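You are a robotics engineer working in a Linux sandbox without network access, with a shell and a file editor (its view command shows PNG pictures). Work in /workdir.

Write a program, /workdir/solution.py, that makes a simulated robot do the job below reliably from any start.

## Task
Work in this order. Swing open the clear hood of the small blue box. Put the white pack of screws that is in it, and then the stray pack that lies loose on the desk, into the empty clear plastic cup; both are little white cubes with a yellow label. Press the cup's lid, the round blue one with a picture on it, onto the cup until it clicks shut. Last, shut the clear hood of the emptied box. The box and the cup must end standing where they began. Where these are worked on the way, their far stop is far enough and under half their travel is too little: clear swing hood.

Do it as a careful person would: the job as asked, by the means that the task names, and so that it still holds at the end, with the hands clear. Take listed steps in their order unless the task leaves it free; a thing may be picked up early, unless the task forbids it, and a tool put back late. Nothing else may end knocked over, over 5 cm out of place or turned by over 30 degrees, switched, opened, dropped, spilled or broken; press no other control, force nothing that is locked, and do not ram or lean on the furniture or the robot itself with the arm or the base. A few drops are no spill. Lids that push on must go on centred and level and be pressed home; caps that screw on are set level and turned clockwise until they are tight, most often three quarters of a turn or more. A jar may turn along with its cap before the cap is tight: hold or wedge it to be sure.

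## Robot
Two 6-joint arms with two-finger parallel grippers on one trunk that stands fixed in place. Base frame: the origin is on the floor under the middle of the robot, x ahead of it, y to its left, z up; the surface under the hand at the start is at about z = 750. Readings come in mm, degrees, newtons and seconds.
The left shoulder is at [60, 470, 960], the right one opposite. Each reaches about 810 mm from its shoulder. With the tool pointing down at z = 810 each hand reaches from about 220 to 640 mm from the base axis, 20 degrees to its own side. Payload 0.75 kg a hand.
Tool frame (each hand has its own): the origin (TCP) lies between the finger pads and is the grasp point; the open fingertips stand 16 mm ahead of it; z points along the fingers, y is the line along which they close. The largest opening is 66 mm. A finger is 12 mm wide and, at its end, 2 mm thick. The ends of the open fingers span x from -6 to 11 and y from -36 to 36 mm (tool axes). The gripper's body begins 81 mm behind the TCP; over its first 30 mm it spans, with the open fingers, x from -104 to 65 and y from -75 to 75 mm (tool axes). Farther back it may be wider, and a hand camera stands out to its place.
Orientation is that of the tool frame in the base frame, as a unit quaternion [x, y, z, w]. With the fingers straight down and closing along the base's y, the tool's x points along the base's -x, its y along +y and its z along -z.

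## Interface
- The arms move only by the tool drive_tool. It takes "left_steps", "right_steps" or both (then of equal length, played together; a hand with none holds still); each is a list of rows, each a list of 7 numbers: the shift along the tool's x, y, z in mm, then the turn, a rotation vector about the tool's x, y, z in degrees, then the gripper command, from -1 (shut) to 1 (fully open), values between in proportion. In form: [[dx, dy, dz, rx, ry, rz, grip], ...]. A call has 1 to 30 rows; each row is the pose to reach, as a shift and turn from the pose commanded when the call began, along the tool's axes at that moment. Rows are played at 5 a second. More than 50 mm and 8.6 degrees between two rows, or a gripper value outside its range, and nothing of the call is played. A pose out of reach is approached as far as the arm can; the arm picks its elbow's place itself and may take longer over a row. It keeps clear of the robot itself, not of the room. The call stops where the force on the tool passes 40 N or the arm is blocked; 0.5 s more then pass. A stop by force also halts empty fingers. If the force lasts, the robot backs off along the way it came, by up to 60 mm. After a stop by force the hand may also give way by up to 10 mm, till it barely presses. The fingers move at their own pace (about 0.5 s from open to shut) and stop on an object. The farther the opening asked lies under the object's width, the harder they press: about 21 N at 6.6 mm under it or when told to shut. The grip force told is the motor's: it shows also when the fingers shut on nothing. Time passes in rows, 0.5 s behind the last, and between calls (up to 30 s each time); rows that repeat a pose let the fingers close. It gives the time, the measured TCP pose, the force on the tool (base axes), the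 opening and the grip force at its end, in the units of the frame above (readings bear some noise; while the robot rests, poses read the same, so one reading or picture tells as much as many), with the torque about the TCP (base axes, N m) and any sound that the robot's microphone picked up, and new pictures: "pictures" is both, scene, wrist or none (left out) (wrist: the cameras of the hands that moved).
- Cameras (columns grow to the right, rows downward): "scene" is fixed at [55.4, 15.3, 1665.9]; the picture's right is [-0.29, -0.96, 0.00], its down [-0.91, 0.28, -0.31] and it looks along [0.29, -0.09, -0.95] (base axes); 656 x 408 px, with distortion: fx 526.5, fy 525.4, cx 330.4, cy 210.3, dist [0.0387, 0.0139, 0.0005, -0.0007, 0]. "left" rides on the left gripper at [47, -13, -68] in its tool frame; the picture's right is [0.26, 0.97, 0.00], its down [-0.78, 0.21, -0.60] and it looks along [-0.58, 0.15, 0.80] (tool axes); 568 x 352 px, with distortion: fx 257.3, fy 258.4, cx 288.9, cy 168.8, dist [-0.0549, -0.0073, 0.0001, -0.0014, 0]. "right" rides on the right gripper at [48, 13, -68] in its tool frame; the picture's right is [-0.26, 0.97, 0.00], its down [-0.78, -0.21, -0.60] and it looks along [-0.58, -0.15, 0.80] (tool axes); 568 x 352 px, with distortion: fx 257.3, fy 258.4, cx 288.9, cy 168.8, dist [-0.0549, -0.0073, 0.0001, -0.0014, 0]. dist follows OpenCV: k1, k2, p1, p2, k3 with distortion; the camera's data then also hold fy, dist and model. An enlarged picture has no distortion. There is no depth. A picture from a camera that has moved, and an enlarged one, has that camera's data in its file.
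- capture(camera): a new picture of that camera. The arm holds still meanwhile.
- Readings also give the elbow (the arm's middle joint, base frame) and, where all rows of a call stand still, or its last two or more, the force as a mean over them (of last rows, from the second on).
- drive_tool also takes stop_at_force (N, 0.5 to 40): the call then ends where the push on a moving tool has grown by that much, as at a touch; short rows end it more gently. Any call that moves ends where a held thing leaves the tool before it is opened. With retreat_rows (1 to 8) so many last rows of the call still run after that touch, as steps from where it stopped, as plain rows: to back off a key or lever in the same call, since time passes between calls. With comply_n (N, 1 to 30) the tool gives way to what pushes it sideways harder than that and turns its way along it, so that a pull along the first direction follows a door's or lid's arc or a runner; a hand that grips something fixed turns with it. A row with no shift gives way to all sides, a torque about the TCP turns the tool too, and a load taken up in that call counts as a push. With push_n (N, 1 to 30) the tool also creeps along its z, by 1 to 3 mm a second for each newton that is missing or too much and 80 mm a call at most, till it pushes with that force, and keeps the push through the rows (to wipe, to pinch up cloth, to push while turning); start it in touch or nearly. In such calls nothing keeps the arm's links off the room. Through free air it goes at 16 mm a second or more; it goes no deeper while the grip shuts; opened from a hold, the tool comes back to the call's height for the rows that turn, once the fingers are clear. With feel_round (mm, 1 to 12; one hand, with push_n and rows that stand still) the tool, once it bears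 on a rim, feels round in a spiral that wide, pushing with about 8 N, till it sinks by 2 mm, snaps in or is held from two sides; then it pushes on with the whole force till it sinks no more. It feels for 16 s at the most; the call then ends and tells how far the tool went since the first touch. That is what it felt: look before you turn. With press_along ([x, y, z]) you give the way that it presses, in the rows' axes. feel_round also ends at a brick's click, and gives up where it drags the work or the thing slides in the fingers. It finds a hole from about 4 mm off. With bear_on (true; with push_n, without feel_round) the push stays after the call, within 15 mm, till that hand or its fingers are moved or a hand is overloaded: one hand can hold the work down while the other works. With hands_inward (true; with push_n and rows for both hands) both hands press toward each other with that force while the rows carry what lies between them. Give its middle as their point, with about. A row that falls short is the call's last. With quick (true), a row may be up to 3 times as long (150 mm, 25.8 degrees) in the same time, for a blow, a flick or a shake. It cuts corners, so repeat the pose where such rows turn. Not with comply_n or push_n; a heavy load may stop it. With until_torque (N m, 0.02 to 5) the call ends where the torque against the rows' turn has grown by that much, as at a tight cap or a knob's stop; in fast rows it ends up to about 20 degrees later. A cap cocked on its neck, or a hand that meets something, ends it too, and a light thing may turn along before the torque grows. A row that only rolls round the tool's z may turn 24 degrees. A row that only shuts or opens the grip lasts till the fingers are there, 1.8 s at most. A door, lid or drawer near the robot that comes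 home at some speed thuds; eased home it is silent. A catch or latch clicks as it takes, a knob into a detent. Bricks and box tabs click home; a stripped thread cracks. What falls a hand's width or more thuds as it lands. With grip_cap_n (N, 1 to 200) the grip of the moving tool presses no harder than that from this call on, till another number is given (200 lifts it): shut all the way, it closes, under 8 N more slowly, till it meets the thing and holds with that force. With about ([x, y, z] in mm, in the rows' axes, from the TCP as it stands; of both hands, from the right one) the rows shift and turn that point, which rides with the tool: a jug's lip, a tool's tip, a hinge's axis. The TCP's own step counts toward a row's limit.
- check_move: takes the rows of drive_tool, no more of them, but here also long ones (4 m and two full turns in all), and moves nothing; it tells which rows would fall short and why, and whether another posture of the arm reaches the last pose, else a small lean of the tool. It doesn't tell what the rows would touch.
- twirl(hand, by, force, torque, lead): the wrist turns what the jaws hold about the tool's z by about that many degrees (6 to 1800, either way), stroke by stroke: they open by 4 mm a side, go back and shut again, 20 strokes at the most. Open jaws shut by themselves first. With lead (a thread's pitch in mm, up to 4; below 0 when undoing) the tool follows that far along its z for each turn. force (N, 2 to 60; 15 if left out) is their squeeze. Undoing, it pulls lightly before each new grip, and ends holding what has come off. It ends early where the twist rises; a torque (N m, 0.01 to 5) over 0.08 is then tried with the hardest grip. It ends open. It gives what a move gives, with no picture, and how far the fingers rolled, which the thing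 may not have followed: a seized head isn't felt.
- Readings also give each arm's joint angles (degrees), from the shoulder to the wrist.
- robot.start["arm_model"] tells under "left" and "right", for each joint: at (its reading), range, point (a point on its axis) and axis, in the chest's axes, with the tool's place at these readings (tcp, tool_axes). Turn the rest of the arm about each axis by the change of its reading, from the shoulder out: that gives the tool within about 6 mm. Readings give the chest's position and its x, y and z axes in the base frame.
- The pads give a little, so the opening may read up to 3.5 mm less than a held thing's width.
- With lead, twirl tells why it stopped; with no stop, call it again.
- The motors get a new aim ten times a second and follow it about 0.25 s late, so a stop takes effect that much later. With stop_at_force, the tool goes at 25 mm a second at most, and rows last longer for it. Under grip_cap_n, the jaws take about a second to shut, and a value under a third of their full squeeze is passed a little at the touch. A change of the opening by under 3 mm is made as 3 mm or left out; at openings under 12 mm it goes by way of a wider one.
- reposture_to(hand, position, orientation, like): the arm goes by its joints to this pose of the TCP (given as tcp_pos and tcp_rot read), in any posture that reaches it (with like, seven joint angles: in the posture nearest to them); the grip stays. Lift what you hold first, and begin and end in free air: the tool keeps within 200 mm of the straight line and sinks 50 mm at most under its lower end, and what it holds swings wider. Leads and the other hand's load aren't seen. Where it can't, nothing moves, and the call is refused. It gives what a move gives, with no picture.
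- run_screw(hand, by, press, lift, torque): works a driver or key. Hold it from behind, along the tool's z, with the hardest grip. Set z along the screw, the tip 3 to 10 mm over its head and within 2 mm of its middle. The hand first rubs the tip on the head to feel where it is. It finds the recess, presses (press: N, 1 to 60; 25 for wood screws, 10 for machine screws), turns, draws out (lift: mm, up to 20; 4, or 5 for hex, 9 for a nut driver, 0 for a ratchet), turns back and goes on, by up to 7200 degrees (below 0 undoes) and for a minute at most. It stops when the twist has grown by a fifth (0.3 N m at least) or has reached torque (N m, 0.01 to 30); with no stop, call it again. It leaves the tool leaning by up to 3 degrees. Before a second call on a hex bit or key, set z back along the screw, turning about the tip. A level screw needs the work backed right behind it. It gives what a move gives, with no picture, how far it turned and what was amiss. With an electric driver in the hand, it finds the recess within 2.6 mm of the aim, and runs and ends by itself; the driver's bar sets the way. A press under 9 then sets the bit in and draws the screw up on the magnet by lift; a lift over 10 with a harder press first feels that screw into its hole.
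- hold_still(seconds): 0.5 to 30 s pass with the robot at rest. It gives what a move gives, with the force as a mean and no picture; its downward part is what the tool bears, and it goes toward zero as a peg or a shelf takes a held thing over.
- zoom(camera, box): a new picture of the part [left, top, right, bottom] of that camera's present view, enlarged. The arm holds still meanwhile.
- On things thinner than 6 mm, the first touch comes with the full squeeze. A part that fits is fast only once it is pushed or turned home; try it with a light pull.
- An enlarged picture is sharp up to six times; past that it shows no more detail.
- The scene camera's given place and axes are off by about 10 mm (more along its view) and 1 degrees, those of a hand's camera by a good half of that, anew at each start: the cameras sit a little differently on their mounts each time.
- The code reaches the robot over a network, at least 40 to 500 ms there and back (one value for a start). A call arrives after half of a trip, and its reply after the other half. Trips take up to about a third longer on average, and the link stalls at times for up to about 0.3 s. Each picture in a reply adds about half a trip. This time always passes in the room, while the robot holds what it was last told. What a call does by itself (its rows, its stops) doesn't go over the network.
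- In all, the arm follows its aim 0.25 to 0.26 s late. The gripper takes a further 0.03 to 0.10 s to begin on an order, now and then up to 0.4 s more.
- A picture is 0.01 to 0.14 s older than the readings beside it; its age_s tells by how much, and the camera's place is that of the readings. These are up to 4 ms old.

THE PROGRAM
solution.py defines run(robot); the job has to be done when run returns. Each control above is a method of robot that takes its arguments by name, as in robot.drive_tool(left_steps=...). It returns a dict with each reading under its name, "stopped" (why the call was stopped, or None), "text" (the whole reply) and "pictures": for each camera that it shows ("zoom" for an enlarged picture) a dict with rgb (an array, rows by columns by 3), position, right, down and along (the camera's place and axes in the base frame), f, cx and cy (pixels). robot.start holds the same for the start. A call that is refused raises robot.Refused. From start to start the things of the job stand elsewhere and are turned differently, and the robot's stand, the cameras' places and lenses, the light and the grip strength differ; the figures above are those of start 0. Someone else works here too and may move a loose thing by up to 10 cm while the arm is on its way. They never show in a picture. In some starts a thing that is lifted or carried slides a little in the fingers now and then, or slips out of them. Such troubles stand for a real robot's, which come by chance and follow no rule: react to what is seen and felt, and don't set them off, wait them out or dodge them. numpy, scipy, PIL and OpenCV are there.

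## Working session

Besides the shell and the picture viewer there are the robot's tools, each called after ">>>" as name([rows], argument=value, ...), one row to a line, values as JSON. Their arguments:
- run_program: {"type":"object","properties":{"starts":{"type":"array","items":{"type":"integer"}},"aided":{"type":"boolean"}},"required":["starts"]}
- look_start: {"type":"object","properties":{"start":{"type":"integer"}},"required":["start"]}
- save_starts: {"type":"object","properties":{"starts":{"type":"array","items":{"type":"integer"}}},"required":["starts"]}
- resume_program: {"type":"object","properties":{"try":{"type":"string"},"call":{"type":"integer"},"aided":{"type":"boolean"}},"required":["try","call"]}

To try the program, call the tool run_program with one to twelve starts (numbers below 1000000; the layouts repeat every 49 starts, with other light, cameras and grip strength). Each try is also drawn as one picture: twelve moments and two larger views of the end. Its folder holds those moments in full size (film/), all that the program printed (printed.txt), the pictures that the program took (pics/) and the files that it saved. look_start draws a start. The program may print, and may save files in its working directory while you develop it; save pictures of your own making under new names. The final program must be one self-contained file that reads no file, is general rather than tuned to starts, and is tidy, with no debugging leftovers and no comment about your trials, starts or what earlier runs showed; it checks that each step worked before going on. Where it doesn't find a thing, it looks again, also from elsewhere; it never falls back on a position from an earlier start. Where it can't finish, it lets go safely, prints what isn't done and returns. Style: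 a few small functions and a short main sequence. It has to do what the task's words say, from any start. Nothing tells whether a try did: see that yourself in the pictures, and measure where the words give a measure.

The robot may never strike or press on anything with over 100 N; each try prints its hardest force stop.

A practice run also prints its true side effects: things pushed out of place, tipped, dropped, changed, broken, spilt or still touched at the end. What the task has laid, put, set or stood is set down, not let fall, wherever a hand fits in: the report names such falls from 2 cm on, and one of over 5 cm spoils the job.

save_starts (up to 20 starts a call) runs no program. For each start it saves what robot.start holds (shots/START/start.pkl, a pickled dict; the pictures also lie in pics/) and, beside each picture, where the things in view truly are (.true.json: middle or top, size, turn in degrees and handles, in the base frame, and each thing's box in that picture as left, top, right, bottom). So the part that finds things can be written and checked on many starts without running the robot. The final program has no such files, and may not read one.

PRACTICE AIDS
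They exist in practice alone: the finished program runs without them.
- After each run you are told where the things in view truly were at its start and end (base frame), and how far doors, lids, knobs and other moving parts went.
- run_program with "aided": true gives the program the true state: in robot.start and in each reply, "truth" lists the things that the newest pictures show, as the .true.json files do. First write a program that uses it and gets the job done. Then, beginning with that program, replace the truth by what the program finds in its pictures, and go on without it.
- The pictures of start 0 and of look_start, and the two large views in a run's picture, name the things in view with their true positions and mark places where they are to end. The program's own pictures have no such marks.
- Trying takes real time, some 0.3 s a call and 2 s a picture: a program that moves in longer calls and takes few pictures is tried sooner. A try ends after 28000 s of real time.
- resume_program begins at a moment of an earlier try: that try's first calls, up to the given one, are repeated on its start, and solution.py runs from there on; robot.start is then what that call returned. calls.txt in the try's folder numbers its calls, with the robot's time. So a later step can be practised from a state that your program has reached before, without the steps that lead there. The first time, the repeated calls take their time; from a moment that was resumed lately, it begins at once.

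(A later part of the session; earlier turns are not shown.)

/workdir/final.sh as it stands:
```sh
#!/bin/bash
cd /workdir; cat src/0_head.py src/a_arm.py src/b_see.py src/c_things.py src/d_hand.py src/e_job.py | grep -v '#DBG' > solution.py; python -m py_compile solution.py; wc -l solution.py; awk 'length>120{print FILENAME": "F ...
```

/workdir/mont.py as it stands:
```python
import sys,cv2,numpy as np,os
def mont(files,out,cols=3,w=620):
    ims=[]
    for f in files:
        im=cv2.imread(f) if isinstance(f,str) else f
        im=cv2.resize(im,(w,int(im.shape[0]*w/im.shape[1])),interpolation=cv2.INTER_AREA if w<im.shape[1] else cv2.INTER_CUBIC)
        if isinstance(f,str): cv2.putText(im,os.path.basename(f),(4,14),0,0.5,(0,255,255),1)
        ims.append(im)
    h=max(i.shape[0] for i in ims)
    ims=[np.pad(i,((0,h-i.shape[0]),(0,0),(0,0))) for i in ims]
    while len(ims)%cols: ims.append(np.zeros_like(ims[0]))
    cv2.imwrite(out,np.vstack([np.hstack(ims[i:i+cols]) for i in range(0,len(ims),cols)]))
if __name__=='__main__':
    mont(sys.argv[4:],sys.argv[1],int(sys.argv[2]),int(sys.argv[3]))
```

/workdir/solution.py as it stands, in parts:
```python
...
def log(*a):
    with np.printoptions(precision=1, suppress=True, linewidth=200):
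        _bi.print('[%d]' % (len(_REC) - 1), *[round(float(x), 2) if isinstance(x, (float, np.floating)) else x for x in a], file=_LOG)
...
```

>>> run_program(starts=[1344,1450,1451,1452,1453,1454], aided=true)

```text
start 1344: the program ran to its end; ended at 475 s after 251 calls; force stops 0; side effects: none; picture: runs/070_start1344/film.png
truly, at the start (base frame, mm): clear swing hood middle [518.0, 25.0, 803.0], turned to -0.0 degrees (shut 0.0, open 72.0); sealed pack of screws middle [517.0, 25.0, 765.0], turned -90.0 degrees; clear water cup middle [494.0, -132.0, 795.0], turned 92.0 degrees; sealed pack of screws middle [373.0, -368.0, 761.0], turned 169.0 degrees; blue bottle cap middle [588.0, 229.0, 1061.0], turned -50.0 degrees; large water bottle middle [588.0, 229.0, 907.0], turned -50.0 degrees; blue swing-hood box middle [529.0, 25.0, 772.0], turned -90.0 degrees; blue cup lid middle [480.0, -300.0, 863.0], turned -90.0 degrees; white talc bottle middle [480.0, -300.0, 803.0], turned -90.0 degrees; red precision screwdriver middle [659.0, -96.0, 754.0], turned -131.0 degrees
truly, at the end (base frame, mm): clear swing hood middle [518.0, 27.0, 803.0], turned to -0.0 degrees (shut 0.0, open 72.0); clear water cup middle [500.0, -132.0, 795.0], turned 90.0 degrees; blue bottle cap middle [588.0, 229.0, 1061.0], turned -50.0 degrees; white talc bottle cap middle [480.0, -300.0, 855.0], turned -90.0 degrees; black head mount plate middle [574.0, -545.0, 758.0], turned -86.0 degrees; large water bottle middle [588.0, 229.0, 907.0], turned -50.0 degrees; short side strap middle [572.0, -509.0, 757.0]; white talc bottle middle [480.0, -300.0, 803.0], turned -90.0 degrees; warmer switch middle [537.0, 664.0, 783.0], slid to -0.0 (shut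 0.0, open 16.0); black head strap middle [618.0, -547.0, 759.0]
truly, parts that move: clear swing hood turns from 0 (shut) to 72 (open) degrees: -0 at the start, -0 to 72 on the way, -0 at the end; warmer switch slides from 0 (shut) to 16 (open) mm: -0 at the start, -0 to -0 on the way, -0 at the end; watch bracelet end turns from 0 (shut) to 100 (open) degrees: -0 at the start, -0 to -0 on the way, -0 at the end
Done.

start 1450: the program ran to its end; ended at 573 s after 299 calls; force stops 0; side effects: none; picture: runs/070_start1450/film.png
truly, at the start (base frame, mm): clear swing hood middle [518.0, 125.0, 803.0], turned to -0.0 degrees (shut 0.0, open 72.0); sealed pack of screws middle [517.0, 125.0, 765.0], turned -90.0 degrees; clear water cup middle [437.0, -28.0, 795.0], turned 163.0 degrees; sealed pack of screws middle [438.0, -252.0, 761.0], turned -149.0 degrees; blue cup lid middle [480.0, -200.0, 863.0], turned -90.0 degrees; white talc bottle middle [480.0, -200.0, 803.0], turned -90.0 degrees; large water bottle middle [588.0, 329.0, 907.0], turned -50.0 degrees; blue swing-hood box middle [529.0, 125.0, 772.0], turned -90.0 degrees; loudspeaker module middle [584.0, -118.0, 755.0], turned -87.0 degrees; white phone battery middle [633.0, -96.0, 755.0], turned -87.0 degrees; used tissue wad middle [646.0, -151.0, 753.0]; opened grey phone middle [647.0, -95.0, 753.0], turned -87.0 degrees; red precision screwdriver middle [659.0, 4.0, 754.0], turned -131.0 degrees; steel wristwatch middle [782.0, 112.0, 899.0], turned -62.0 degrees; green main board middle [666.0, -250.0, 755.0], turned 112.0 degrees; small black screwdriver middle [704.0, 93.0, 753.0], turned 58.0 degrees
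truly, at the end (base frame, mm): clear swing hood middle [522.0, 123.0, 803.0], turned to -0.0 degrees (shut 0.0, open 72.0); sealed pack of screws middle [439.0, -24.0, 781.0], turned -133.0 degrees; clear water cup middle [438.0, -25.0, 795.0], turned 162.0 degrees; large water bottle middle [588.0, 329.0, 907.0], turned -50.0 degrees; black head mount plate middle [574.0, -445.0, 758.0], turned -86.0 degrees; light blue taped cable middle [586.0, -603.0, 713.0]; short side strap middle [572.0, -409.0, 757.0]
truly, parts that move: clear swing hood turns from 0 (shut) to 72 (open) degrees: -0 at the start, -0 to 72 on the way, -0 at the end; watch bracelet end turns from 0 (shut) to 100 (open) degrees: -0 at the start, -0 to -0 on the way, -0 at the end
The stray does not show.
Done.

start 1451: the program ran to its end; ended at 477 s after 238 calls; force stops 0; side effects: none; picture: runs/070_start1451/film.png
truly, at the start (base frame, mm): clear swing hood middle [518.0, 25.0, 803.0], turned to -0.0 degrees (shut 0.0, open 72.0); sealed pack of screws middle [517.0, 25.0, 765.0], turned -90.0 degrees; clear water cup middle [457.0, -217.0, 795.0], turned -51.0 degrees; sealed pack of screws middle [355.0, -293.0, 761.0], turned 66.0 degrees; blue cup lid middle [480.0, -300.0, 863.0], turned -90.0 degrees; white talc bottle middle [480.0, -300.0, 803.0], turned -90.0 degrees; blue bottle cap middle [588.0, 229.0, 1061.0], turned -50.0 degrees; blue swing-hood box middle [529.0, 25.0, 772.0], turned -90.0 degrees; large water bottle middle [588.0, 229.0, 907.0], turned -50.0 degrees; loudspeaker module middle [584.0, -218.0, 755.0], turned -87.0 degrees; short side strap middle [572.0, -509.0, 757.0]; black head mount plate middle [574.0, -544.0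, 758.0], turned -86.0 degrees; used tissue wad middle [646.0, -251.0, 753.0]
truly, at the end (base frame, mm): clear swing hood middle [514.0, 29.0, 803.0], turned to -0.0 degrees (shut 0.0, open 72.0); sealed pack of screws middle [460.0, -217.0, 781.0], turned -72.0 degrees; clear water cup middle [459.0, -216.0, 795.0], turned -46.0 degrees; blue bottle cap middle [588.0, 229.0, 1061.0], turned -50.0 degrees; white talc bottle cap middle [480.0, -300.0, 855.0], turned -90.0 degrees; black head mount plate middle [574.0, -544.0, 758.0], turned -86.0 degrees; short side strap middle [572.0, -509.0, 757.0]; large water bottle middle [588.0, 229.0, 907.0], turned -50.0 degrees; white talc bottle middle [480.0, -300.0, 803.0], turned -90.0 degrees; black head strap middle [618.0, -546.0, 759.0]
truly, parts that move: clear swing hood turns from 0 (shut) to 72 (open) degrees: -0 at the start, -0 to 72 on the way, -0 at the end; watch bracelet end turns from 0 (shut) to 100 (open) degrees: -0 at the start, -0 to -0 on the way, -0 at the end
Done.

start 1452: the program ran to its end; ended at 627 s after 287 calls; force stops 0; side effects: none; picture: runs/070_start1452/film.png
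truly, at the start (base frame, mm): clear swing hood middle [468.0, 125.0, 803.0], turned to -0.0 degrees (shut 0.0, open 72.0); sealed pack of screws middle [467.0, 125.0, 765.0], turned -90.0 degrees; clear water cup middle [349.0, 125.0, 795.0], turned -4.0 degrees; sealed pack of screws middle [282.0, -34.0, 761.0], turned -102.0 degrees; blue bottle cap middle [538.0, 329.0, 1061.0], turned -50.0 degrees; large water bottle middle [538.0, 329.0, 907.0], turned -50.0 degrees; blue cup lid middle [430.0, -200.0, 863.0], turned -90.0 degrees; white talc bottle middle [430.0, -200.0, 803.0], turned -90.0 degrees; blue swing-hood box middle [479.0, 125.0, 772.0], turned -90.0 degrees; tall black gift box lid middle [782.0, 364.0, 946.0], turned -90.0 degrees; tall black gift box middle [782.0, 364.0, 920.0], turned -90.0 degrees; loudspeaker module middle [534.0, -118.0, 755.0], turned -87.0 degrees; steel wristwatch middle [732.0, 112.0, 899.0], turned -62.0 degrees; white lotion bottle cap middle [822.0, 210.0, 1048.0], turned -63.0 degrees; pink lip care carton middle [816.0, 287.0, 932.0], turned -70.0 degrees; watch bracelet end middle [760.0, 128.0, 897.0], turned to -0.0 degrees (shut 0.0, open 100.0)
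truly, at the end (base frame, mm): clear swing hood middle [463.0, 130.0, 803.0], turned to -0.0 degrees (shut 0.0, open 72.0); sealed pack of screws middle [351.0, 123.0, 780.0], turned -143.0 degrees; clear water cup middle [351.0, 122.0, 795.0], turned -13.0 degrees; sealed pack of screws middle [349.0, 124.0, 802.0], turned -113.0 degrees; blue bottle cap middle [538.0, 329.0, 1061.0], turned -50.0 degrees; large water bottle middle [538.0, 329.0, 907.0], turned -50.0 degrees; blue cup lid middle [351.0, 122.0, 840.0], turned 10.0 degrees; black head mount plate middle [524.0, -445.0, 758.0], turned -86.0 degrees; light blue taped cable middle [536.0, -603.0, 713.0]; short side strap middle [522.0, -409.0, 757.0]; black head strap middle [568.0, -447.0, 759.0]
truly, parts that move: clear swing hood turns from 0 (shut) to 72 (open) degrees: -0 at the start, -0 to 72 on the way, -0 at the end; watch bracelet end turns from 0 (shut) to 100 (open) degrees: -0 at the start, -0 to -0 on the way, -0 at the end
Done.

start 1453: the program ran to its end; ended at 480 s after 243 calls; force stops 0; side effects: none; picture: runs/070_start1453/film.png
truly, at the start (base frame, mm): clear swing hood middle [468.0, 125.0, 803.0], turned to -0.0 degrees (shut 0.0, open 72.0); sealed pack of screws middle [467.0, 125.0, 765.0], turned -90.0 degrees; clear water cup middle [316.0, -211.0, 795.0], turned -62.0 degrees; sealed pack of screws middle [445.0, -295.0, 761.0], turned 64.0 degrees; blue cup lid middle [430.0, -200.0, 863.0], turned -90.0 degrees; white talc bottle middle [430.0, -200.0, 803.0], turned -90.0 degrees; blue bottle cap middle [538.0, 329.0, 1061.0], turned -50.0 degrees; blue swing-hood box middle [479.0, 125.0, 772.0], turned -90.0 degrees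; loudspeaker module middle [534.0, -118.0, 755.0], turned -87.0 degrees; short side strap middle [522.0, -409.0, 757.0]; used tissue wad middle [596.0, -151.0, 753.0]; white phone battery middle [583.0, -96.0, 755.0], turned -87.0 degrees; green main board middle [616.0, -250.0, 755.0], turned 112.0 degrees; large water bottle middle [538.0, 329.0, 907.0], turned -50.0 degrees; opened grey phone middle [597.0, -95.0, 753.0], turned -87.0 degrees; black head mount plate middle [524.0, -445.0, 758.0], turned -86.0 degrees
truly, at the end (base frame, mm): clear swing hood middle [466.0, 123.0, 803.0], turned to -0.0 degrees (shut 0.0, open 72.0); blue bottle cap middle [538.0, 329.0, 1061.0], turned -50.0 degrees; large water bottle middle [538.0, 329.0, 907.0], turned -50.0 degrees; black head mount plate middle [524.0, -445.0, 758.0], turned -86.0 degrees; short side strap middle [522.0, -409.0, 757.0]; light blue taped cable middle [536.0, -603.0, 713.0]; black head strap middle [568.0, -447.0, 759.0]; blue cup lid middle [316.0, -209.0, 840.0], turned -74.0 degrees
truly, parts that move: clear swing hood turns from 0 (shut) to 72 (open) degrees: -0 at the start, -0 to 72 on the way, -0 at the end; watch bracelet end turns from 0 (shut) to 100 (open) degrees: -0 at the start, -0 to -0 on the way, -0 at the end
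Done.

start 1454: the program ran to its end; ended at 588 s after 281 calls; force stops 0; side effects: none; picture: runs/070_start1454/film.png
truly, at the start (base frame, mm): clear swing hood middle [518.0, 125.0, 803.0], turned to -0.0 degrees (shut 0.0, open 72.0); sealed pack of screws middle [517.0, 125.0, 765.0], turned -90.0 degrees; clear water cup middle [407.0, 31.0, 795.0], turned -165.0 degrees; sealed pack of screws middle [317.0, -154.0, 761.0], turned 102.0 degrees; blue cup lid middle [480.0, -200.0, 863.0], turned -90.0 degrees; white talc bottle middle [480.0, -200.0, 803.0], turned -90.0 degrees; blue bottle cap middle [588.0, 329.0, 1061.0], turned -50.0 degrees; blue swing-hood box middle [529.0, 125.0, 772.0], turned -90.0 degrees; large water bottle middle [588.0, 329.0, 907.0], turned -50.0 degrees; loudspeaker module middle [584.0, -118.0, 755.0], turned -87.0 degrees; white phone battery middle [633.0, -96.0, 755.0], turned -87.0 degrees; used tissue wad middle [646.0, -151.0, 753.0]; opened grey phone middle [647.0, -95.0, 753.0], turned -87.0 degrees; green main board middle [666.0, -250.0, 755.0], turned 112.0 degrees; short side strap middle [572.0, -409.0, 757.0]; red precision screwdriver middle [659.0, 4.0, 754.0], turned -131.0 degrees
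truly, at the end (base frame, mm): clear swing hood middle [517.0, 127.0, 803.0], turned to -0.0 degrees (shut 0.0, open 72.0); sealed pack of screws middle [406.0, 37.0, 780.0], turned 157.0 degrees; clear water cup middle [406.0, 36.0, 795.0], turned -153.0 degrees; large water bottle middle [588.0, 329.0, 907.0], turned -50.0 degrees; black head mount plate middle [574.0, -445.0, 758.0], turned -86.0 degrees; light blue taped cable middle [586.0, -603.0, 713.0]
truly, parts that move: clear swing hood turns from 0 (shut) to 72 (open) degrees: -0 at the start, -0 to 72 on the way, -0 at the end; watch bracelet end turns from 0 (shut) to 100 (open) degrees: -0 at the start, -0 to -0 on the way, -0 at the end
Done.
```

```bash
cd /workdir; python au.py 070 | cut -c1-220; python au.py 069 | cut -c1-220; sed -n 305,398p src/e_job.py
```

```text
070_start1344 lift 0 tilt {'cup': 3, 'lid': 2} off {'cup': 6, 'box': 2} lid [([-3, 0, 46], 2)] press ['12'] ['201:snap', '240:click'] []
070_start1450 lift 0 tilt {'cup': 2, 'lid': 2} off {'cup': 3, 'box': 4} lid [([0, -1, 47], 1)] press ['12'] ['246:snap', '288:click'] []
070_start1451 lift 0 tilt {} off {'cup': 2, 'box': 6} lid [([0, 0, 45], 0)] press [] ['184:snap', '227:click'] []
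070_start1452 lift 1.0 tilt {'cup': 3, 'lid': 3, 'box': 2} off {'cup': 3, 'box': 7} lid [([0, 0, 46], 0)] press ['12'] ['209:snap', '251:click'] []
070_start1453 lift 0 tilt {} off {'cup': 2, 'box': 2} lid [([0, 0, 45], 0)] press [] ['187:snap', '232:click'] []
070_start1454 lift 1.0 tilt {'cup': 2, 'lid': 2} off {'cup': 5, 'box': 3} lid [([0, -1, 46], 1)] press ['8'] ['205:snap', '244:click'] []
069_start1334 lift 1.0 tilt {'box': 2} off {'cup': 2, 'box': 5} lid [([1, 0, 46], 1)] press ['12'] ['213:snap', '253:click', '253:STOP'] []
069_start1344 lift 0 tilt {} off {'cup': 2, 'box': 7} lid [] press [] [] [('163', 'the stray is not in the cup '), ('208', 'a thing is not to be seen '), ('252', 'a thing is not to be seen '), ('287', 'a thing is not to 
069_start1358 lift 0 tilt {'cup': 3} off {'cup': 2, 'box': 4} lid [([0, 0, 46], 0)] press ['12'] ['194:snap', '233:click'] []
069_start1373 lift 0 tilt {'lid': 2} off {'cup': 4, 'box': 2} lid [([0, 0, 46], 0)] press ['16'] ['218:snap', '258:click'] []
069_start1381 lift 0 tilt {} off {'cup': 2, 'box': 4} lid [([-1, -1, 46], 0)] press ['19'] ['197:snap', '240:click'] []
069_start1393 lift 0 tilt {'cup': 2, 'lid': 2} off {'cup': 2, 'box': 2} lid [([1, 2, 46], 2)] press ['16'] ['211:snap', '253:click'] []
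069_start1402 lift 2.0 tilt {'box': 3} off {'cup': 3, 'box': 2} lid [([0, 0, 46], 1)] press ['12'] ['231:snap', '271:click'] [('141', 'the stray is not where it was ')]
069_start1442 lift 1.0 tilt {} off {'cup': 3} lid [([1, 1, 47], 1)] press ['12'] ['204:snap', '245:click'] []
    """Set the fingers astride the hood, slide the box home, and turn the hood past its catch, bearing down on it."""
    hand, box, place = job.left, job.things["box"], stance(job, min(leans))
    points = arch(box.extra[0] + leans[0])
    level = max(z for z in np.arange(0, 35, 0.5) if np.ptp(points[points[:, 2] > z, 0]) > ASTRIDE)
    chord = points[points[:, 2] > level, 0]

    def pose(lean, above=0, shift=0):
        x, _, z = turn([0, -lean, 0]) @ [(chord.min() + chord.max()) / 2, 0, level + above]
        pos, rot = place(x, z, lean)
        return pos + shift, rot

    hand.opening = ASTRIDE
    hand.move(*pose(leans[0], 55))
    hand.move(*pose(leans[0], 5), 8)
    hand.follow([pose(leans[0])] * 2, 10)
    log('touch', leans[0], hand.pos - pose(leans[0])[0], hand.width, vec(*hand.reply['left_contact_force'])) #DBG
    must(abs(hand.pos[2] - pose(leans[0])[0][2]) < 8, "the hood is not between the fingers")
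    way = job.homes.setdefault("box", box.pos) - box.pos
    hand.follow([pose(leans[0], 0, part * way) for part in easing(np.linalg.norm(way) / 4)], 13)
    job.place("box", box.pos + way)
    with suppress(Trouble):     # a catch that gives can stop the arm; the next look tells what came of it
        for lean, push in zip(leans, np.minimum(pushes[0] + 2.5 * np.arange(len(leans)), pushes[1])):
            hand.follow([pose(lean, 0, way)], push)
            log('twist', lean, push, hand.pos - pose(lean, 0, way)[0], hand.width, vec(*hand.reply['left_contact_force']), STATE(job.robot)[:1]) #DBG
            if hand.clicked and leans is SHUTTING:
                break
            if hand.width > OPEN - 3:
                hand.opening = ASTRIDE - 3
    hand.ease()
    log('eased', hand.width, STATE(job.robot)[:1]) #DBG
    hand.grip(OPEN)
    log('freed', hand.width, STATE(job.robot)[:1]) #DBG
    hand.move(hand.pos - 50 * hand.rot[:, 2], step=8)


def roll_hood(job, first, last):
    """Take the loose hood along with the shut fingertips, from one angle off the upright to another."""
    hand, place = job.left, stance(job, 18)
    points = arch(job.things["box"].extra[0])
    radius = np.interp(first, np.degrees(np.arctan2(points[:, 0], points[:, 2])), np.linalg.norm(points, axis=1))

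    def pose(angle, above):
        x, _, z = turn([0, angle, 0]) @ UP * (radius + above)
        return place(x, z, 25)

    hand.opening = 0
    hand.move(*pose(first, 35))
    hand.move(*pose(first, 4), 7)
    hand.follow([pose(angle, -5) for angle in np.r_[first, np.linspace(first, last, 15)]], 0)
    log('roll', last, hand.pos - pose(last, 0)[0], vec(*hand.reply['left_contact_force']), STATE(job.robot)[:1]) #DBG
    hand.move(*pose(last, 8), 6)
    hand.move(at_height(hand.pos, DESK + 135))


def open_hood(job):
    bring_cup(job)
    pushes, at_stop = iter([(14, 22), (18, 26), (22, 28), (22, 30)]), False
    for _ in range(10):
        angle = view_box(job).extra[0]
        if at_stop and angle > HOOD_TRAVEL - 7:
            return
        at_stop = angle > HOOD_TRAVEL - 25
        if angle < 9:
            twist_hood(job, OPENING, must(next(pushes, None), "the hood's catch does not give"))
        else:
            roll_hood(job, 6, 6 + min(45, HOOD_TRAVEL + 10 - angle))
    raise Trouble("the hood does not open")


def shut_hood(job):
    if before_box(job, job.things["cup"], 10):
        bring_cup(job)
    pushes = iter([(17, 33), (20, 36), (23, 38)])
    for _ in range(10):
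        angle = view_box(job).extra[0]
        job.left.clicked &= angle < 8
        if job.left.clicked and apart(job.things["box"].pos, job.homes["box"]) < 15:
            return
        if angle > 12:
            roll_hood(job, -8, -8 - min(45, angle + 3))
        else:
            twist_hood(job, SHUTTING, must(next(pushes, None), "the hood's catch does not take"))
    raise Trouble("the hood does not shut")


# ---------------------------------------------------------------- the packs

ANY_PITCH = (0, 15, -15, 22, -22, 30, -30, 40, -40, 50, -50)


def in_box(job, name):
    """Is a pack in the box, or so close before it that it has to be taken from the front?"""
    if name not in job.things:
        return job.untouched
```

```bash
cd /workdir && ./final.sh && grep -c "DBG\|log(" solution.py; grep -n "log(" solution.py; grep -n "truth\|TRUTH\|STATE\|open(" solution.py; python -m pyflakes solution.py 2>&1 | head; cp solution.py bak/solution_071.py; rm -rf bak/src_071; cp -r src bak/src_071; md5sum solution.py; python -c "print([s%49 for s in range(1455,1467)])"
```

```text
1353 solution.py
1
266:        self.light = light = np.log(cv2.GaussianBlur(rgb.astype(np.float32), (0, 0), 0.8) + 20)
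python3.13: No module named pyflakes
0fa9c0f15f855a6b38d9f21479aeeccf  solution.py
[34, 35, 36, 37, 38, 39, 40, 41, 42, 43, 44, 45]
```

>>> run_program(starts=[1455,1456,1457,1458,1459,1460,1461,1462,1463,1464,1465,1466])

```text
start 1455: the program ran to its end; ended at 530 s after 290 calls; force stops 0; side effects: none; picture: runs/071_start1455/film.png
truly, at the start (base frame, mm): clear swing hood middle [418.0, 125.0, 803.0], turned to -0.0 degrees (shut 0.0, open 72.0); sealed pack of screws middle [417.0, 125.0, 765.0], turned -90.0 degrees; clear water cup middle [377.0, -60.0, 795.0], turned 95.0 degrees; sealed pack of screws middle [241.0, -306.0, 761.0], turned 141.0 degrees; blue cup lid middle [380.0, -200.0, 863.0], turned -90.0 degrees; large water bottle middle [488.0, 329.0, 907.0], turned -50.0 degrees; white talc bottle middle [380.0, -200.0, 803.0], turned -90.0 degrees; blue swing-hood box middle [429.0, 125.0, 772.0], turned -90.0 degrees; loudspeaker module middle [484.0, -118.0, 755.0], turned -87.0 degrees; steel wristwatch middle [682.0, 112.0, 899.0], turned -62.0 degrees; red precision screwdriver middle [559.0, 4.0, 754.0], turned -131.0 degrees; white phone battery middle [533.0, -96.0, 755.0], turned -87.0 degrees; opened grey phone middle [547.0, -95.0, 753.0], turned -87.0 degrees; watch bracelet end middle [710.0, 128.0, 897.0], turned to -0.0 degrees (shut 0.0, open 100.0); used tissue wad middle [546.0, -151.0, 753.0]; small black screwdriver middle [604.0, 93.0, 753.0], turned 58.0 degrees
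truly, at the end (base frame, mm): clear swing hood middle [419.0, 127.0, 803.0], turned to -0.0 degrees (shut 0.0, open 72.0); sealed pack of screws middle [377.0, -65.0, 781.0], turned 148.0 degrees; clear water cup middle [377.0, -64.0, 795.0], turned 96.0 degrees; blue bottle cap middle [488.0, 329.0, 1061.0], turned -50.0 degrees; large water bottle middle [488.0, 329.0, 907.0], turned -50.0 degrees; black head mount plate middle [474.0, -445.0, 758.0], turned -86.0 degrees; light blue taped cable middle [486.0, -603.0, 713.0]; short side strap middle [472.0, -409.0, 757.0]; black head strap middle [518.0, -447.0, 759.0]; warmer switch middle [437.0, 764.0, 783.0], slid to -0.0 (shut 0.0, open 16.0)
truly, parts that move: clear swing hood turns from 0 (shut) to 72 (open) degrees: -0 at the start, -0 to 72 on the way, -0 at the end; watch bracelet end turns from 0 (shut) to 100 (open) degrees: -0 at the start, -0 to -0 on the way, -0 at the end; warmer switch slides from 0 (shut) to 16 (open) mm: -0 at the start, -0 to -0 on the way, -0 at the end; black phone power key slides from 0 (shut) to 1 (open) mm: -0 at the start, -0 to -0 on the way, -0 at the end
Trouble: the stray is not where it was
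Done.

start 1456: the program ran to its end; ended at 479 s after 245 calls; force stops 0; side effects: none; picture: runs/071_start1456/film.png
truly, at the start (base frame, mm): clear swing hood middle [468.0, 25.0, 803.0], turned to -0.0 degrees (shut 0.0, open 72.0); sealed pack of screws middle [467.0, 25.0, 765.0], turned -90.0 degrees; clear water cup middle [440.0, -211.0, 795.0], turned -7.0 degrees; sealed pack of screws middle [329.0, -297.0, 761.0], turned 155.0 degrees; blue cup lid middle [430.0, -300.0, 863.0], turned -90.0 degrees; large water bottle middle [538.0, 229.0, 907.0], turned -50.0 degrees; white talc bottle middle [430.0, -300.0, 803.0], turned -90.0 degrees; blue swing-hood box middle [479.0, 25.0, 772.0], turned -90.0 degrees; loudspeaker module middle [534.0, -218.0, 755.0], turned -87.0 degrees; short side strap middle [522.0, -509.0, 757.0]; red precision screwdriver middle [609.0, -96.0, 754.0], turned -131.0 degrees; green main board middle [616.0, -350.0, 755.0], turned 112.0 degrees; used tissue wad middle [596.0, -251.0, 753.0]; steel wristwatch middle [732.0, 13.0, 899.0], turned -62.0 degrees; black head mount plate middle [524.0, -544.0, 758.0], turned -86.0 degrees; white phone battery middle [583.0, -196.0, 755.0], turned -87.0 degrees
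truly, at the end (base frame, mm): clear swing hood middle [467.0, 28.0, 803.0], turned to -0.0 degrees (shut 0.0, open 72.0); clear water cup middle [439.0, -213.0, 795.0], turned -11.0 degrees; black head mount plate middle [524.0, -544.0, 758.0], turned -86.0 degrees; short side strap middle [522.0, -509.0, 757.0]; white talc bottle cap middle [430.0, -300.0, 855.0], turned -90.0 degrees; large water bottle middle [538.0, 229.0, 907.0], turned -50.0 degrees; black head strap middle [568.0, -546.0, 759.0]; white talc bottle middle [430.0, -300.0, 803.0], turned -90.0 degrees; light blue taped cable middle [536.0, -703.0, 713.0]
truly, parts that move: clear swing hood turns from 0 (shut) to 72 (open) degrees: -0 at the start, -0 to 72 on the way, -0 at the end; watch bracelet end turns from 0 (shut) to 100 (open) degrees: -0 at the start, -0 to -0 on the way, -0 at the end
Done.

start 1457: the program ran to its end; ended at 787 s after 363 calls; force stops 0; side effects: none; picture: runs/071_start1457/film.png
truly, at the start (base frame, mm): clear swing hood middle [518.0, 75.0, 803.0], turned to -0.0 degrees (shut 0.0, open 72.0); sealed pack of screws middle [517.0, 75.0, 765.0], turned -90.0 degrees; clear water cup middle [404.0, -4.0, 795.0], turned 136.0 degrees; sealed pack of screws middle [393.0, -276.0, 761.0], turned 57.0 degrees; blue bottle cap middle [588.0, 279.0, 1061.0], turned -50.0 degrees; blue cup lid middle [480.0, -250.0, 863.0], turned -90.0 degrees; blue swing-hood box middle [529.0, 75.0, 772.0], turned -90.0 degrees; large water bottle middle [588.0, 279.0, 907.0], turned -50.0 degrees; white talc bottle middle [480.0, -250.0, 803.0], turned -90.0 degrees; red precision screwdriver middle [659.0, -46.0, 754.0], turned -131.0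 degrees; loudspeaker module middle [584.0, -168.0, 755.0], turned -87.0 degrees
truly, at the end (base frame, mm): clear swing hood middle [520.0, 74.0, 803.0], turned to -0.0 degrees (shut 0.0, open 72.0); clear water cup middle [401.0, -5.0, 795.0], turned 140.0 degrees; blue bottle cap middle [588.0, 279.0, 1061.0], turned -50.0 degrees; large water bottle middle [588.0, 279.0, 907.0], turned -50.0 degrees; black head mount plate middle [574.0, -495.0, 758.0], turned -86.0 degrees; short side strap middle [572.0, -459.0, 757.0]; white talc bottle cap middle [480.0, -250.0, 855.0], turned -90.0 degrees
truly, parts that move: clear swing hood turns from 0 (shut) to 72 (open) degrees: -0 at the start, -0 to 72 on the way, -0 at the end; watch bracelet end turns from 0 (shut) to 100 (open) degrees: -0 at the start, -0 to -0 on the way, -0 at the end
Trouble: the pack is not where it was
Trouble: the cup has slipped from the fingers
Done.

start 1458: the program ran to its end; ended at 499 s after 274 calls; force stops 0; side effects: none; picture: runs/071_start1458/film.png
truly, at the start (base frame, mm): clear swing hood middle [518.0, 75.0, 803.0], turned to -0.0 degrees (shut 0.0, open 72.0); sealed pack of screws middle [517.0, 75.0, 765.0], turned -90.0 degrees; clear water cup middle [551.0, -303.0, 795.0], turned -74.0 degrees; sealed pack of screws middle [423.0, -248.0, 761.0], turned 44.0 degrees; blue cup lid middle [480.0, -250.0, 863.0], turned -90.0 degrees; warmer switch middle [537.0, 714.0, 783.0], slid to -0.0 (shut 0.0, open 16.0); white talc bottle middle [480.0, -250.0, 803.0], turned -90.0 degrees; screen warmer middle [620.0, 780.0, 785.0], turned -90.0 degrees; loudspeaker module middle [584.0, -168.0, 755.0], turned -87.0 degrees; blue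 bottle cap middle [588.0, 279.0, 1061.0], turned -50.0 degrees; white glue spreader middle [700.0, 539.0, 753.0], turned -82.0 degrees
truly, at the end (base frame, mm): clear swing hood middle [520.0, 73.0, 803.0], turned to -0.0 degrees (shut 0.0, open 72.0); sealed pack of screws middle [549.0, -306.0, 781.0], turned 152.0 degrees; clear water cup middle [548.0, -306.0, 795.0], turned -67.0 degrees; sealed pack of screws middle [549.0, -308.0, 803.0], turned 65.0 degrees; blue bottle cap middle [588.0, 279.0, 1061.0], turned -50.0 degrees; large water bottle middle [588.0, 279.0, 907.0], turned -50.0 degrees; black head mount plate middle [574.0, -495.0, 758.0], turned -86.0 degrees; short side strap middle [572.0, -459.0, 757.0]; white talc bottle cap middle [480.0, -250.0, 855.0], turned -90.0 degrees; blue cup lid middle [548.0, -306.0, 840.0], turned -150.0 degrees; black head strap middle [618.0, -497.0, 759.0]; light blue taped cable middle [586.0, -653.0, 713.0]
truly, parts that move: clear swing hood turns from 0 (shut) to 72 (open) degrees: -0 at the start, -0 to 72 on the way, -0 at the end; warmer switch slides from 0 (shut) to 16 (open) mm: -0 at the start, -0 to -0 on the way, -0 at the end; watch bracelet end turns from 0 (shut) to 100 (open) degrees: -0 at the start, -0 to -0 on the way, -0 at the end
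Done.

start 1459: the program ran to its end; ended at 530 s after 296 calls; force stops 0; side effects: none; picture: runs/071_start1459/film.png
truly, at the start (base frame, mm): clear swing hood middle [518.0, 125.0, 803.0], turned to -0.0 degrees (shut 0.0, open 72.0); sealed pack of screws middle [517.0, 125.0, 765.0], turned -90.0 degrees; clear water cup middle [398.0, 132.0, 795.0], turned -132.0 degrees; sealed pack of screws middle [434.0, -133.0, 761.0], turned 80.0 degrees; blue cup lid middle [480.0, -200.0, 863.0], turned -90.0 degrees; blue bottle cap middle [588.0, 329.0, 1061.0], turned -50.0 degrees; white talc bottle middle [480.0, -200.0, 803.0], turned -90.0 degrees; large water bottle middle [588.0, 329.0, 907.0], turned -50.0 degrees; loudspeaker module middle [584.0, -118.0, 755.0], turned -87.0 degrees; blue swing-hood box middle [529.0, 125.0, 772.0], turned -90.0 degrees; white phone battery middle [633.0, -96.0, 755.0], turned -87.0 degrees; opened grey phone middle [647.0, -95.0, 753.0], turned -87.0 degrees; red precision screwdriver middle [659.0, 4.0, 754.0], turned -131.0 degrees; used tissue wad middle [646.0, -151.0, 753.0]; black main board middle [696.0, -92.0, 755.0], turned -87.0 degrees
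truly, at the end (base frame, mm): clear swing hood middle [514.0, 127.0, 803.0], turned to 0.0 degrees (shut 0.0, open 72.0); sealed pack of screws middle [400.0, 130.0, 780.0], turned -113.0 degrees; clear water cup middle [401.0, 131.0, 795.0], turned -126.0 degrees; sealed pack of screws middle [399.0, 128.0, 802.0], turned 62.0 degrees; blue bottle cap middle [588.0, 329.0, 1061.0], turned -50.0 degrees; large water bottle middle [588.0, 329.0, 907.0], turned -50.0 degrees; blue cup lid middle [401.0, 131.0, 840.0], turned -60.0 degrees; black head mount plate middle [574.0, -445.0, 758.0], turned -86.0 degrees
truly, parts that move: clear swing hood turns from 0 (shut) to 72 (open) degrees: -0 at the start, -0 to 72 on the way, 0 at the end; watch bracelet end turns from 0 (shut) to 100 (open) degrees: -0 at the start, -0 to -0 on the way, -0 at the end
Done.

start 1460: the program ran to its end; ended at 655 s after 291 calls; force stops 0; side effects: none; picture: runs/071_start1460/film.png
truly, at the start (base frame, mm): clear swing hood middle [468.0, 125.0, 803.0], turned to -0.0 degrees (shut 0.0, open 72.0); sealed pack of screws middle [467.0, 125.0, 765.0], turned -90.0 degrees; clear water cup middle [308.0, 59.0, 795.0], turned 45.0 degrees; sealed pack of screws middle [217.0, -288.0, 761.0], turned 121.0 degrees; blue cup lid middle [430.0, -200.0, 863.0], turned -90.0 degrees; white talc bottle middle [430.0, -200.0, 803.0], turned -90.0 degrees; large water bottle middle [538.0, 329.0, 907.0], turned -50.0 degrees; blue swing-hood box middle [479.0, 125.0, 772.0], turned -90.0 degrees; loudspeaker module middle [534.0, -118.0, 755.0], turned -87.0 degrees; white phone battery middle [583.0, -96.0, 755.0], turned -87.0 degrees; used tissue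 wad middle [596.0, -151.0, 753.0]; opened grey phone middle [597.0, -95.0, 753.0], turned -87.0 degrees; steel wristwatch middle [732.0, 112.0, 899.0], turned -62.0 degrees; red precision screwdriver middle [609.0, 4.0, 754.0], turned -131.0 degrees; green main board middle [616.0, -250.0, 755.0], turned 112.0 degrees; black main board middle [646.0, -92.0, 755.0], turned -87.0 degrees
truly, at the end (base frame, mm): clear swing hood middle [469.0, 123.0, 803.0], turned to -0.0 degrees (shut 0.0, open 72.0); sealed pack of screws middle [309.0, 59.0, 780.0], turned 149.0 degrees; clear water cup middle [308.0, 58.0, 795.0], turned 47.0 degrees; large water bottle middle [538.0, 329.0, 907.0], turned -50.0 degrees; black head mount plate middle [524.0, -445.0, 758.0], turned -86.0 degrees; short side strap middle [522.0, -409.0, 757.0]; light blue taped cable middle [536.0, -603.0, 713.0]; black head strap middle [568.0, -447.0, 759.0]; blue cup lid middle [308.0, 58.0, 840.0], turned -59.0 degrees
truly, parts that move: clear swing hood turns from 0 (shut) to 72 (open) degrees: -0 at the start, -0 to 72 on the way, -0 at the end; watch bracelet end turns from 0 (shut) to 100 (open) degrees: -0 at the start, -0 to -0 on the way, -0 at the end
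Done.

start 1461: the program ran to its end; ended at 702 s after 371 calls; force stops 1, the hardest at 40 N; side effects: none; picture: runs/071_start1461/film.png
truly, at the start (base frame, mm): clear swing hood middle [418.0, 75.0, 803.0], turned to -0.0 degrees (shut 0.0, open 72.0); sealed pack of screws middle [417.0, 75.0, 765.0], turned -90.0 degrees; clear water cup middle [289.0, -51.0, 795.0], turned -67.0 degrees; sealed pack of screws middle [244.0, -349.0, 761.0], turned 110.0 degrees; blue cup lid middle [380.0, -250.0, 863.0], turned -90.0 degrees; white talc bottle middle [380.0, -250.0, 803.0], turned -90.0 degrees; blue bottle cap middle [488.0, 279.0, 1061.0], turned -50.0 degrees; large water bottle middle [488.0, 279.0, 907.0], turned -50.0 degrees; blue swing-hood box middle [429.0, 75.0, 772.0], turned -90.0 degrees; loudspeaker module middle [484.0, -168.0, 755.0], turned -87.0 degrees; used tissue wad middle [546.0, -201.0, 753.0]; white phone battery middle [533.0, -146.0, 755.0], turned -87.0 degrees; opened grey phone middle [547.0, -145.0, 753.0], turned -87.0 degrees; green main board middle [566.0, -300.0, 755.0], turned 112.0 degrees; steel wristwatch middle [682.0, 63.0, 899.0], turned -62.0 degrees; red precision screwdriver middle [559.0, -46.0, 754.0], turned -131.0 degrees
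truly, at the end (base frame, mm): clear swing hood middle [419.0, 78.0, 803.0], turned to -0.0 degrees (shut 0.0, open 72.0); clear water cup middle [288.0, -49.0, 795.0], turned -59.0 degrees; blue bottle cap middle [488.0, 279.0, 1061.0], turned -50.0 degrees; large water bottle middle [488.0, 279.0, 907.0], turned -50.0 degrees; black head mount plate middle [474.0, -494.0, 758.0], turned -86.0 degrees; short side strap middle [472.0, -459.0, 757.0]; black head strap middle [518.0, -496.0, 759.0]; light blue taped cable middle [486.0, -653.0, 713.0]; white talc bottle cap middle [380.0, -250.0, 855.0], turned -90.0 degrees; white talc bottle middle [380.0, -250.0, 803.0], turned -90.0 degrees
truly, parts that move: clear swing hood turns from 0 (shut) to 72 (open) degrees: -0 at the start, -0 to 72 on the way, -0 at the end; warmer switch slides from 0 (shut) to 16 (open) mm: -0 at the start, -0 to -0 on the way, -0 at the end; watch bracelet end turns from 0 (shut) to 100 (open) degrees: -0 at the start, -0 to -0 on the way, -0 at the end
Trouble: the stray is not where it was
Trouble: there is no way to the stray
Done.

start 1462: the program ran to its end; ended at 560 s after 304 calls; force stops 0; side effects: none; picture: runs/071_start1462/film.png
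truly, at the start (base frame, mm): clear swing hood middle [518.0, 125.0, 803.0], turned to -0.0 degrees (shut 0.0, open 72.0); sealed pack of screws middle [517.0, 125.0, 765.0], turned -90.0 degrees; clear water cup middle [341.0, 98.0, 795.0], turned 123.0 degrees; sealed pack of screws middle [396.0, -215.0, 761.0], turned -11.0 degrees; blue bottle cap middle [588.0, 329.0, 1061.0], turned -50.0 degrees; blue cup lid middle [480.0, -200.0, 863.0], turned -90.0 degrees; large water bottle middle [588.0, 329.0, 907.0], turned -50.0 degrees; white talc bottle middle [480.0, -200.0, 803.0], turned -90.0 degrees; blue swing-hood box middle [529.0, 125.0, 772.0], turned -90.0 degrees
truly, at the end (base frame, mm): clear swing hood middle [513.0, 129.0, 803.0], turned to -0.0 degrees (shut 0.0, open 72.0); sealed pack of screws middle [343.0, 96.0, 780.0], turned -120.0 degrees; clear water cup middle [343.0, 96.0, 795.0], turned 123.0 degrees; sealed pack of screws middle [342.0, 94.0, 802.0], turned 58.0 degrees; large water bottle middle [588.0, 329.0, 907.0], turned -50.0 degrees; blue cup lid middle [343.0, 96.0, 840.0], turned -59.0 degrees; black head mount plate middle [574.0, -444.0, 758.0], turned -86.0 degrees
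truly, parts that move: clear swing hood turns from 0 (shut) to 72 (open) degrees: -0 at the start, -0 to 72 on the way, -0 at the end; watch bracelet end turns from 0 (shut) to 100 (open) degrees: -0 at the start, -0 to -0 on the way, -0 at the end
Done.

start 1463: the program ran to its end; ended at 455 s after 245 calls; force stops 0; side effects: none; picture: runs/071_start1463/film.png
truly, at the start (base frame, mm): clear swing hood middle [518.0, 75.0, 803.0], turned to -0.0 degrees (shut 0.0, open 72.0); sealed pack of screws middle [517.0, 75.0, 765.0], turned -90.0 degrees; clear water cup middle [259.0, -151.0, 795.0], turned 71.0 degrees; sealed pack of screws middle [352.0, -296.0, 761.0], turned 126.0 degrees; blue cup lid middle [480.0, -250.0, 863.0], turned -90.0 degrees; white talc bottle middle [480.0, -250.0, 803.0], turned -90.0 degrees; blue swing-hood box middle [529.0, 75.0, 772.0], turned -90.0 degrees; blue bottle cap middle [588.0, 279.0, 1061.0], turned -50.0 degrees; loudspeaker module middle [584.0, -168.0, 755.0], turned -87.0 degrees; large water bottle middle [588.0, 279.0, 907.0], turned -50.0 degrees; white phone battery middle [633.0, -146.0, 755.0], turned -87.0 degrees; used tissue wad middle [646.0, -201.0, 753.0]; opened grey phone middle [647.0, -145.0, 753.0], turned -87.0 degrees; red precision screwdriver middle [659.0, -46.0, 754.0], turned -131.0 degrees; green main board middle [666.0, -300.0, 755.0], turned 112.0 degrees; black main board middle [696.0, -142.0, 755.0], turned -87.0 degrees
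truly, at the end (base frame, mm): clear swing hood middle [513.0, 80.0, 803.0], turned to -0.0 degrees (shut 0.0, open 72.0); blue bottle cap middle [588.0, 279.0, 1061.0], turned -50.0 degrees; large water bottle middle [588.0, 279.0, 907.0], turned -50.0 degrees; black head mount plate middle [574.0, -495.0, 758.0], turned -86.0 degrees; short side strap middle [572.0, -459.0, 757.0]; white talc bottle cap middle [480.0, -250.0, 855.0], turned -90.0 degrees; light blue taped cable middle [586.0, -653.0, 713.0]
truly, parts that move: clear swing hood turns from 0 (shut) to 72 (open) degrees: -0 at the start, -0 to 72 on the way, -0 at the end; watch bracelet end turns from 0 (shut) to 100 (open) degrees: -0 at the start, -0 to -0 on the way, -0 at the end
Done.

start 1464: the program ran to its end; ended at 553 s after 277 calls; force stops 0; side effects: none; picture: runs/071_start1464/film.png
truly, at the start (base frame, mm): clear swing hood middle [468.0, 75.0, 803.0], turned to -0.0 degrees (shut 0.0, open 72.0); sealed pack of screws middle [467.0, 75.0, 765.0], turned -90.0 degrees; clear water cup middle [368.0, -133.0, 795.0], turned 130.0 degrees; sealed pack of screws middle [379.0, -390.0, 761.0], turned -120.0 degrees; blue cup lid middle [430.0, -250.0, 863.0], turned -90.0 degrees; blue swing-hood box middle [479.0, 75.0, 772.0], turned -90.0 degrees; white talc bottle middle [430.0, -250.0, 803.0], turned -90.0 degrees; large water bottle middle [538.0, 279.0, 907.0], turned -50.0 degrees; red precision screwdriver middle [609.0, -46.0, 754.0], turned -131.0 degrees; loudspeaker module middle [534.0, -168.0, 755.0], turned -87.0 degrees; steel wristwatch middle [732.0, 63.0, 899.0], turned -62.0 degrees; white phone battery middle [583.0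, -146.0, 755.0], turned -87.0 degrees; opened grey phone middle [597.0, -145.0, 753.0], turned -87.0 degrees; small black screwdriver middle [654.0, 43.0, 753.0], turned 58.0 degrees; blue pry stick middle [673.0, 15.0, 753.0], turned -120.0 degrees; clear tool bag middle [675.0, 19.0, 755.0]
truly, at the end (base frame, mm): clear swing hood middle [466.0, 74.0, 803.0], turned to -0.0 degrees (shut 0.0, open 72.0); sealed pack of screws middle [368.0, -131.0, 781.0], turned 132.0 degrees; clear water cup middle [367.0, -131.0, 795.0], turned 131.0 degrees; large water bottle middle [538.0, 279.0, 907.0], turned -50.0 degrees; black head mount plate middle [524.0, -494.0, 758.0], turned -86.0 degrees; short side strap middle [522.0, -459.0, 757.0]; black head strap middle [568.0, -496.0, 759.0]; light blue taped cable middle [536.0, -653.0, 713.0]; white talc bottle cap middle [430.0, -250.0, 855.0], turned -90.0 degrees
truly, parts that move: clear swing hood turns from 0 (shut) to 72 (open) degrees: -0 at the start, -0 to 72 on the way, -0 at the end; watch bracelet end turns from 0 (shut) to 100 (open) degrees: -0 at the start, -0 to -0 on the way, -0 at the end; warmer switch slides from 0 (shut) to 16 (open) mm: -0 at the start, -0 to -0 on the way, -0 at the end
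The lid does not show.
Done.

start 1465: the program ran to its end; ended at 629 s after 346 calls; force stops 2, the hardest at 40 N; side effects: none; picture: runs/071_start1465/film.png
truly, at the start (base frame, mm): clear swing hood middle [518.0, 75.0, 803.0], turned to -0.0 degrees (shut 0.0, open 72.0); sealed pack of screws middle [517.0, 75.0, 765.0], turned -90.0 degrees; clear water cup middle [438.0, 30.0, 795.0], turned -109.0 degrees; sealed pack of screws middle [321.0, -161.0, 761.0], turned 159.0 degrees; blue cup lid middle [480.0, -250.0, 863.0], turned -90.0 degrees; blue bottle cap middle [588.0, 279.0, 1061.0], turned -50.0 degrees; large water bottle middle [588.0, 279.0, 907.0], turned -50.0 degrees; white talc bottle middle [480.0, -250.0, 803.0], turned -90.0 degrees; blue swing-hood box middle [529.0, 75.0, 772.0], turned -90.0 degrees; loudspeaker module middle [584.0, -168.0, 755.0], turned -87.0 degrees
truly, at the end (base frame, mm): clear swing hood middle [517.0, 73.0, 803.0], turned to -0.0 degrees (shut 0.0, open 72.0); sealed pack of screws middle [440.0, 29.0, 780.0], turned -121.0 degrees; clear water cup middle [440.0, 28.0, 795.0], turned -108.0 degrees; blue bottle cap middle [588.0, 279.0, 1061.0], turned -50.0 degrees; large water bottle middle [588.0, 279.0, 907.0], turned -50.0 degrees; black head mount plate middle [574.0, -494.0, 758.0], turned -86.0 degrees; short side strap middle [572.0, -459.0, 757.0]; white talc bottle cap middle [480.0, -250.0, 855.0], turned -90.0 degrees
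truly, parts that move: clear swing hood turns from 0 (shut) to 72 (open) degrees: -0 at the start, -0 to 72 on the way, -0 at the end; watch bracelet end turns from 0 (shut) to 100 (open) degrees: -0 at the start, -0 to -0 on the way, -0 at the end
Trouble: the left arm was stopped: stopped in row 3 (left hand): the force on the tool passed its limit at 40 N (the readings are from after the stop); the commanded pose is now the measured one
Trouble: the left arm was stopped: stopped in row 3 (left hand): the force on the tool passed its limit at 40 N (the readings are from after the stop); the commanded pose is now the measured one
Done.

start 1466: the program ran to its end; ended at 544 s after 276 calls; force stops 0; side effects: none; picture: runs/071_start1466/film.png
truly, at the start (base frame, mm): clear swing hood middle [418.0, 75.0, 803.0], turned to -0.0 degrees (shut 0.0, open 72.0); sealed pack of screws middle [417.0, 75.0, 765.0], turned -90.0 degrees; clear water cup middle [266.0, -64.0, 795.0], turned -105.0 degrees; sealed pack of screws middle [380.0, -111.0, 761.0], turned -118.0 degrees; blue bottle cap middle [488.0, 279.0, 1061.0], turned -50.0 degrees; blue cup lid middle [380.0, -250.0, 863.0], turned -90.0 degrees; large water bottle middle [488.0, 279.0, 907.0], turned -50.0 degrees; blue swing-hood box middle [429.0, 75.0, 772.0], turned -90.0 degrees; white talc bottle middle [380.0, -250.0, 803.0], turned -90.0 degrees; steel wristwatch middle [682.0, 63.0, 899.0], turned -62.0 degrees; loudspeaker module middle [484.0, -168.0, 755.0], turned -87.0 degrees; red precision screwdriver middle [559.0, -46.0, 754.0], turned -131.0 degrees; watch bracelet end middle [710.0, 78.0, 897.0], turned to -0.0 degrees (shut 0.0, open 100.0);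 small black screwdriver middle [604.0, 43.0, 753.0], turned 58.0 degrees; white phone battery middle [533.0, -146.0, 755.0], turned -87.0 degrees; blue pry stick middle [623.0, 15.0, 753.0], turned -120.0 degrees
truly, at the end (base frame, mm): clear swing hood middle [422.0, 73.0, 803.0], turned to 0.0 degrees (shut 0.0, open 72.0); sealed pack of screws middle [266.0, -65.0, 780.0], turned 60.0 degrees; clear water cup middle [266.0, -66.0, 795.0], turned -105.0 degrees; sealed pack of screws middle [268.0, -63.0, 802.0], turned -128.0 degrees; blue bottle cap middle [488.0, 279.0, 1061.0], turned -50.0 degrees; large water bottle middle [488.0, 279.0, 907.0], turned -50.0 degrees; black head mount plate middle [474.0, -494.0, 758.0], turned -86.0 degrees; short side strap middle [472.0, -459.0, 757.0]; black head strap middle [518.0, -496.0, 759.0]; light blue taped cable middle [486.0, -653.0, 713.0]; white talc bottle cap middle [380.0, -250.0, 855.0], turned -90.0 degrees; warmer switch middle [437.0, 714.0, 783.0], slid to -0.0 (shut 0.0, open 16.0); white talc bottle middle [380.0, -250.0, 803.0], turned -90.0 degrees
truly, parts that move: clear swing hood turns from 0 (shut) to 72 (open) degrees: -0 at the start, -0 to 72 on the way, 0 at the end; watch bracelet end turns from 0 (shut) to 100 (open) degrees: -0 at the start, -0 to -0 on the way, -0 at the end; warmer switch slides from 0 (shut) to 16 (open) mm: -0 at the start, -0 to -0 on the way, -0 at the end
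Trouble: something lies under the pack
Trouble: something lies under the pack
Done.
```

```bash
cd /workdir; cat ev.py; python ev.py 071
```

```text
"""evidence sheet for unaided runs: python ev.py RUN [out]: per start: look into cup 1, 2, shut cup, shut box"""
import sys,glob,json,os,cv2,numpy as np
from mont import mont
ims=[]
for d in sorted(glob.glob('/workdir/runs/%s*'%sys.argv[1])):
    Z=sorted(glob.glob(d+'/pics/*_zoom.json')); N=[int(os.path.basename(z)[:-10]) for z in Z]; o=np.argsort(N); Z=[Z[i] for i in o]; N=sorted(N)
    Jn=[json.load(open(z)) for z in Z]; hand=[i for i,j in enumerate(Jn) if j['position'][2]<1300]
    pairs=[i for i in hand if i-1 in hand and N[i]==N[i-1]+1 and np.allclose(Jn[i]['position'],Jn[i-1]['position'],atol=1) and Jn[i]['position'][2]>940]
    pairs=[i for i in pairs if not any(0<N[k]-N[i]<6 for k in pairs)][-2:]
    def islid(i):
        im=cv2.imread(Z[i][:-4]+'png').astype(float); b,g,r=im[...,0],im[...,1],im[...,2]
        return ((b>100)&(b>2.5*r)).mean()>.025 and ((g>1.15*r)&(g>1.6*b)&(g>90)).mean()>.002
    lid=next(([i] for i in hand[::-1] if islid(i)),[])
    box=[i for i in hand if abs(Jn[i]['along'][1]+.55)<.15 and abs(Jn[i]['along'][0]-.48)<.15 and abs(Jn[i]['along'][2]+.66)<.1][-1:]
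    row=pairs+lid+box
    for k in range(4):
        im=cv2.resize(cv2.imread(Z[row[k]][:-4]+'png'),(200,150),interpolation=cv2.INTER_AREA) if k<len(row) else np.zeros((150,200,3),np.uint8)
        cv2.putText(im,(d.split('start')[1]+' ' if k==0 else '')+(str(N[row[k]]) if k<len(row) else ''),(3,13),0,.45,(0,255,255),1); ims.append(im)
mont(ims,sys.argv[2] if len(sys.argv)>2 else '/workdir/v/a.png',8,200)
```

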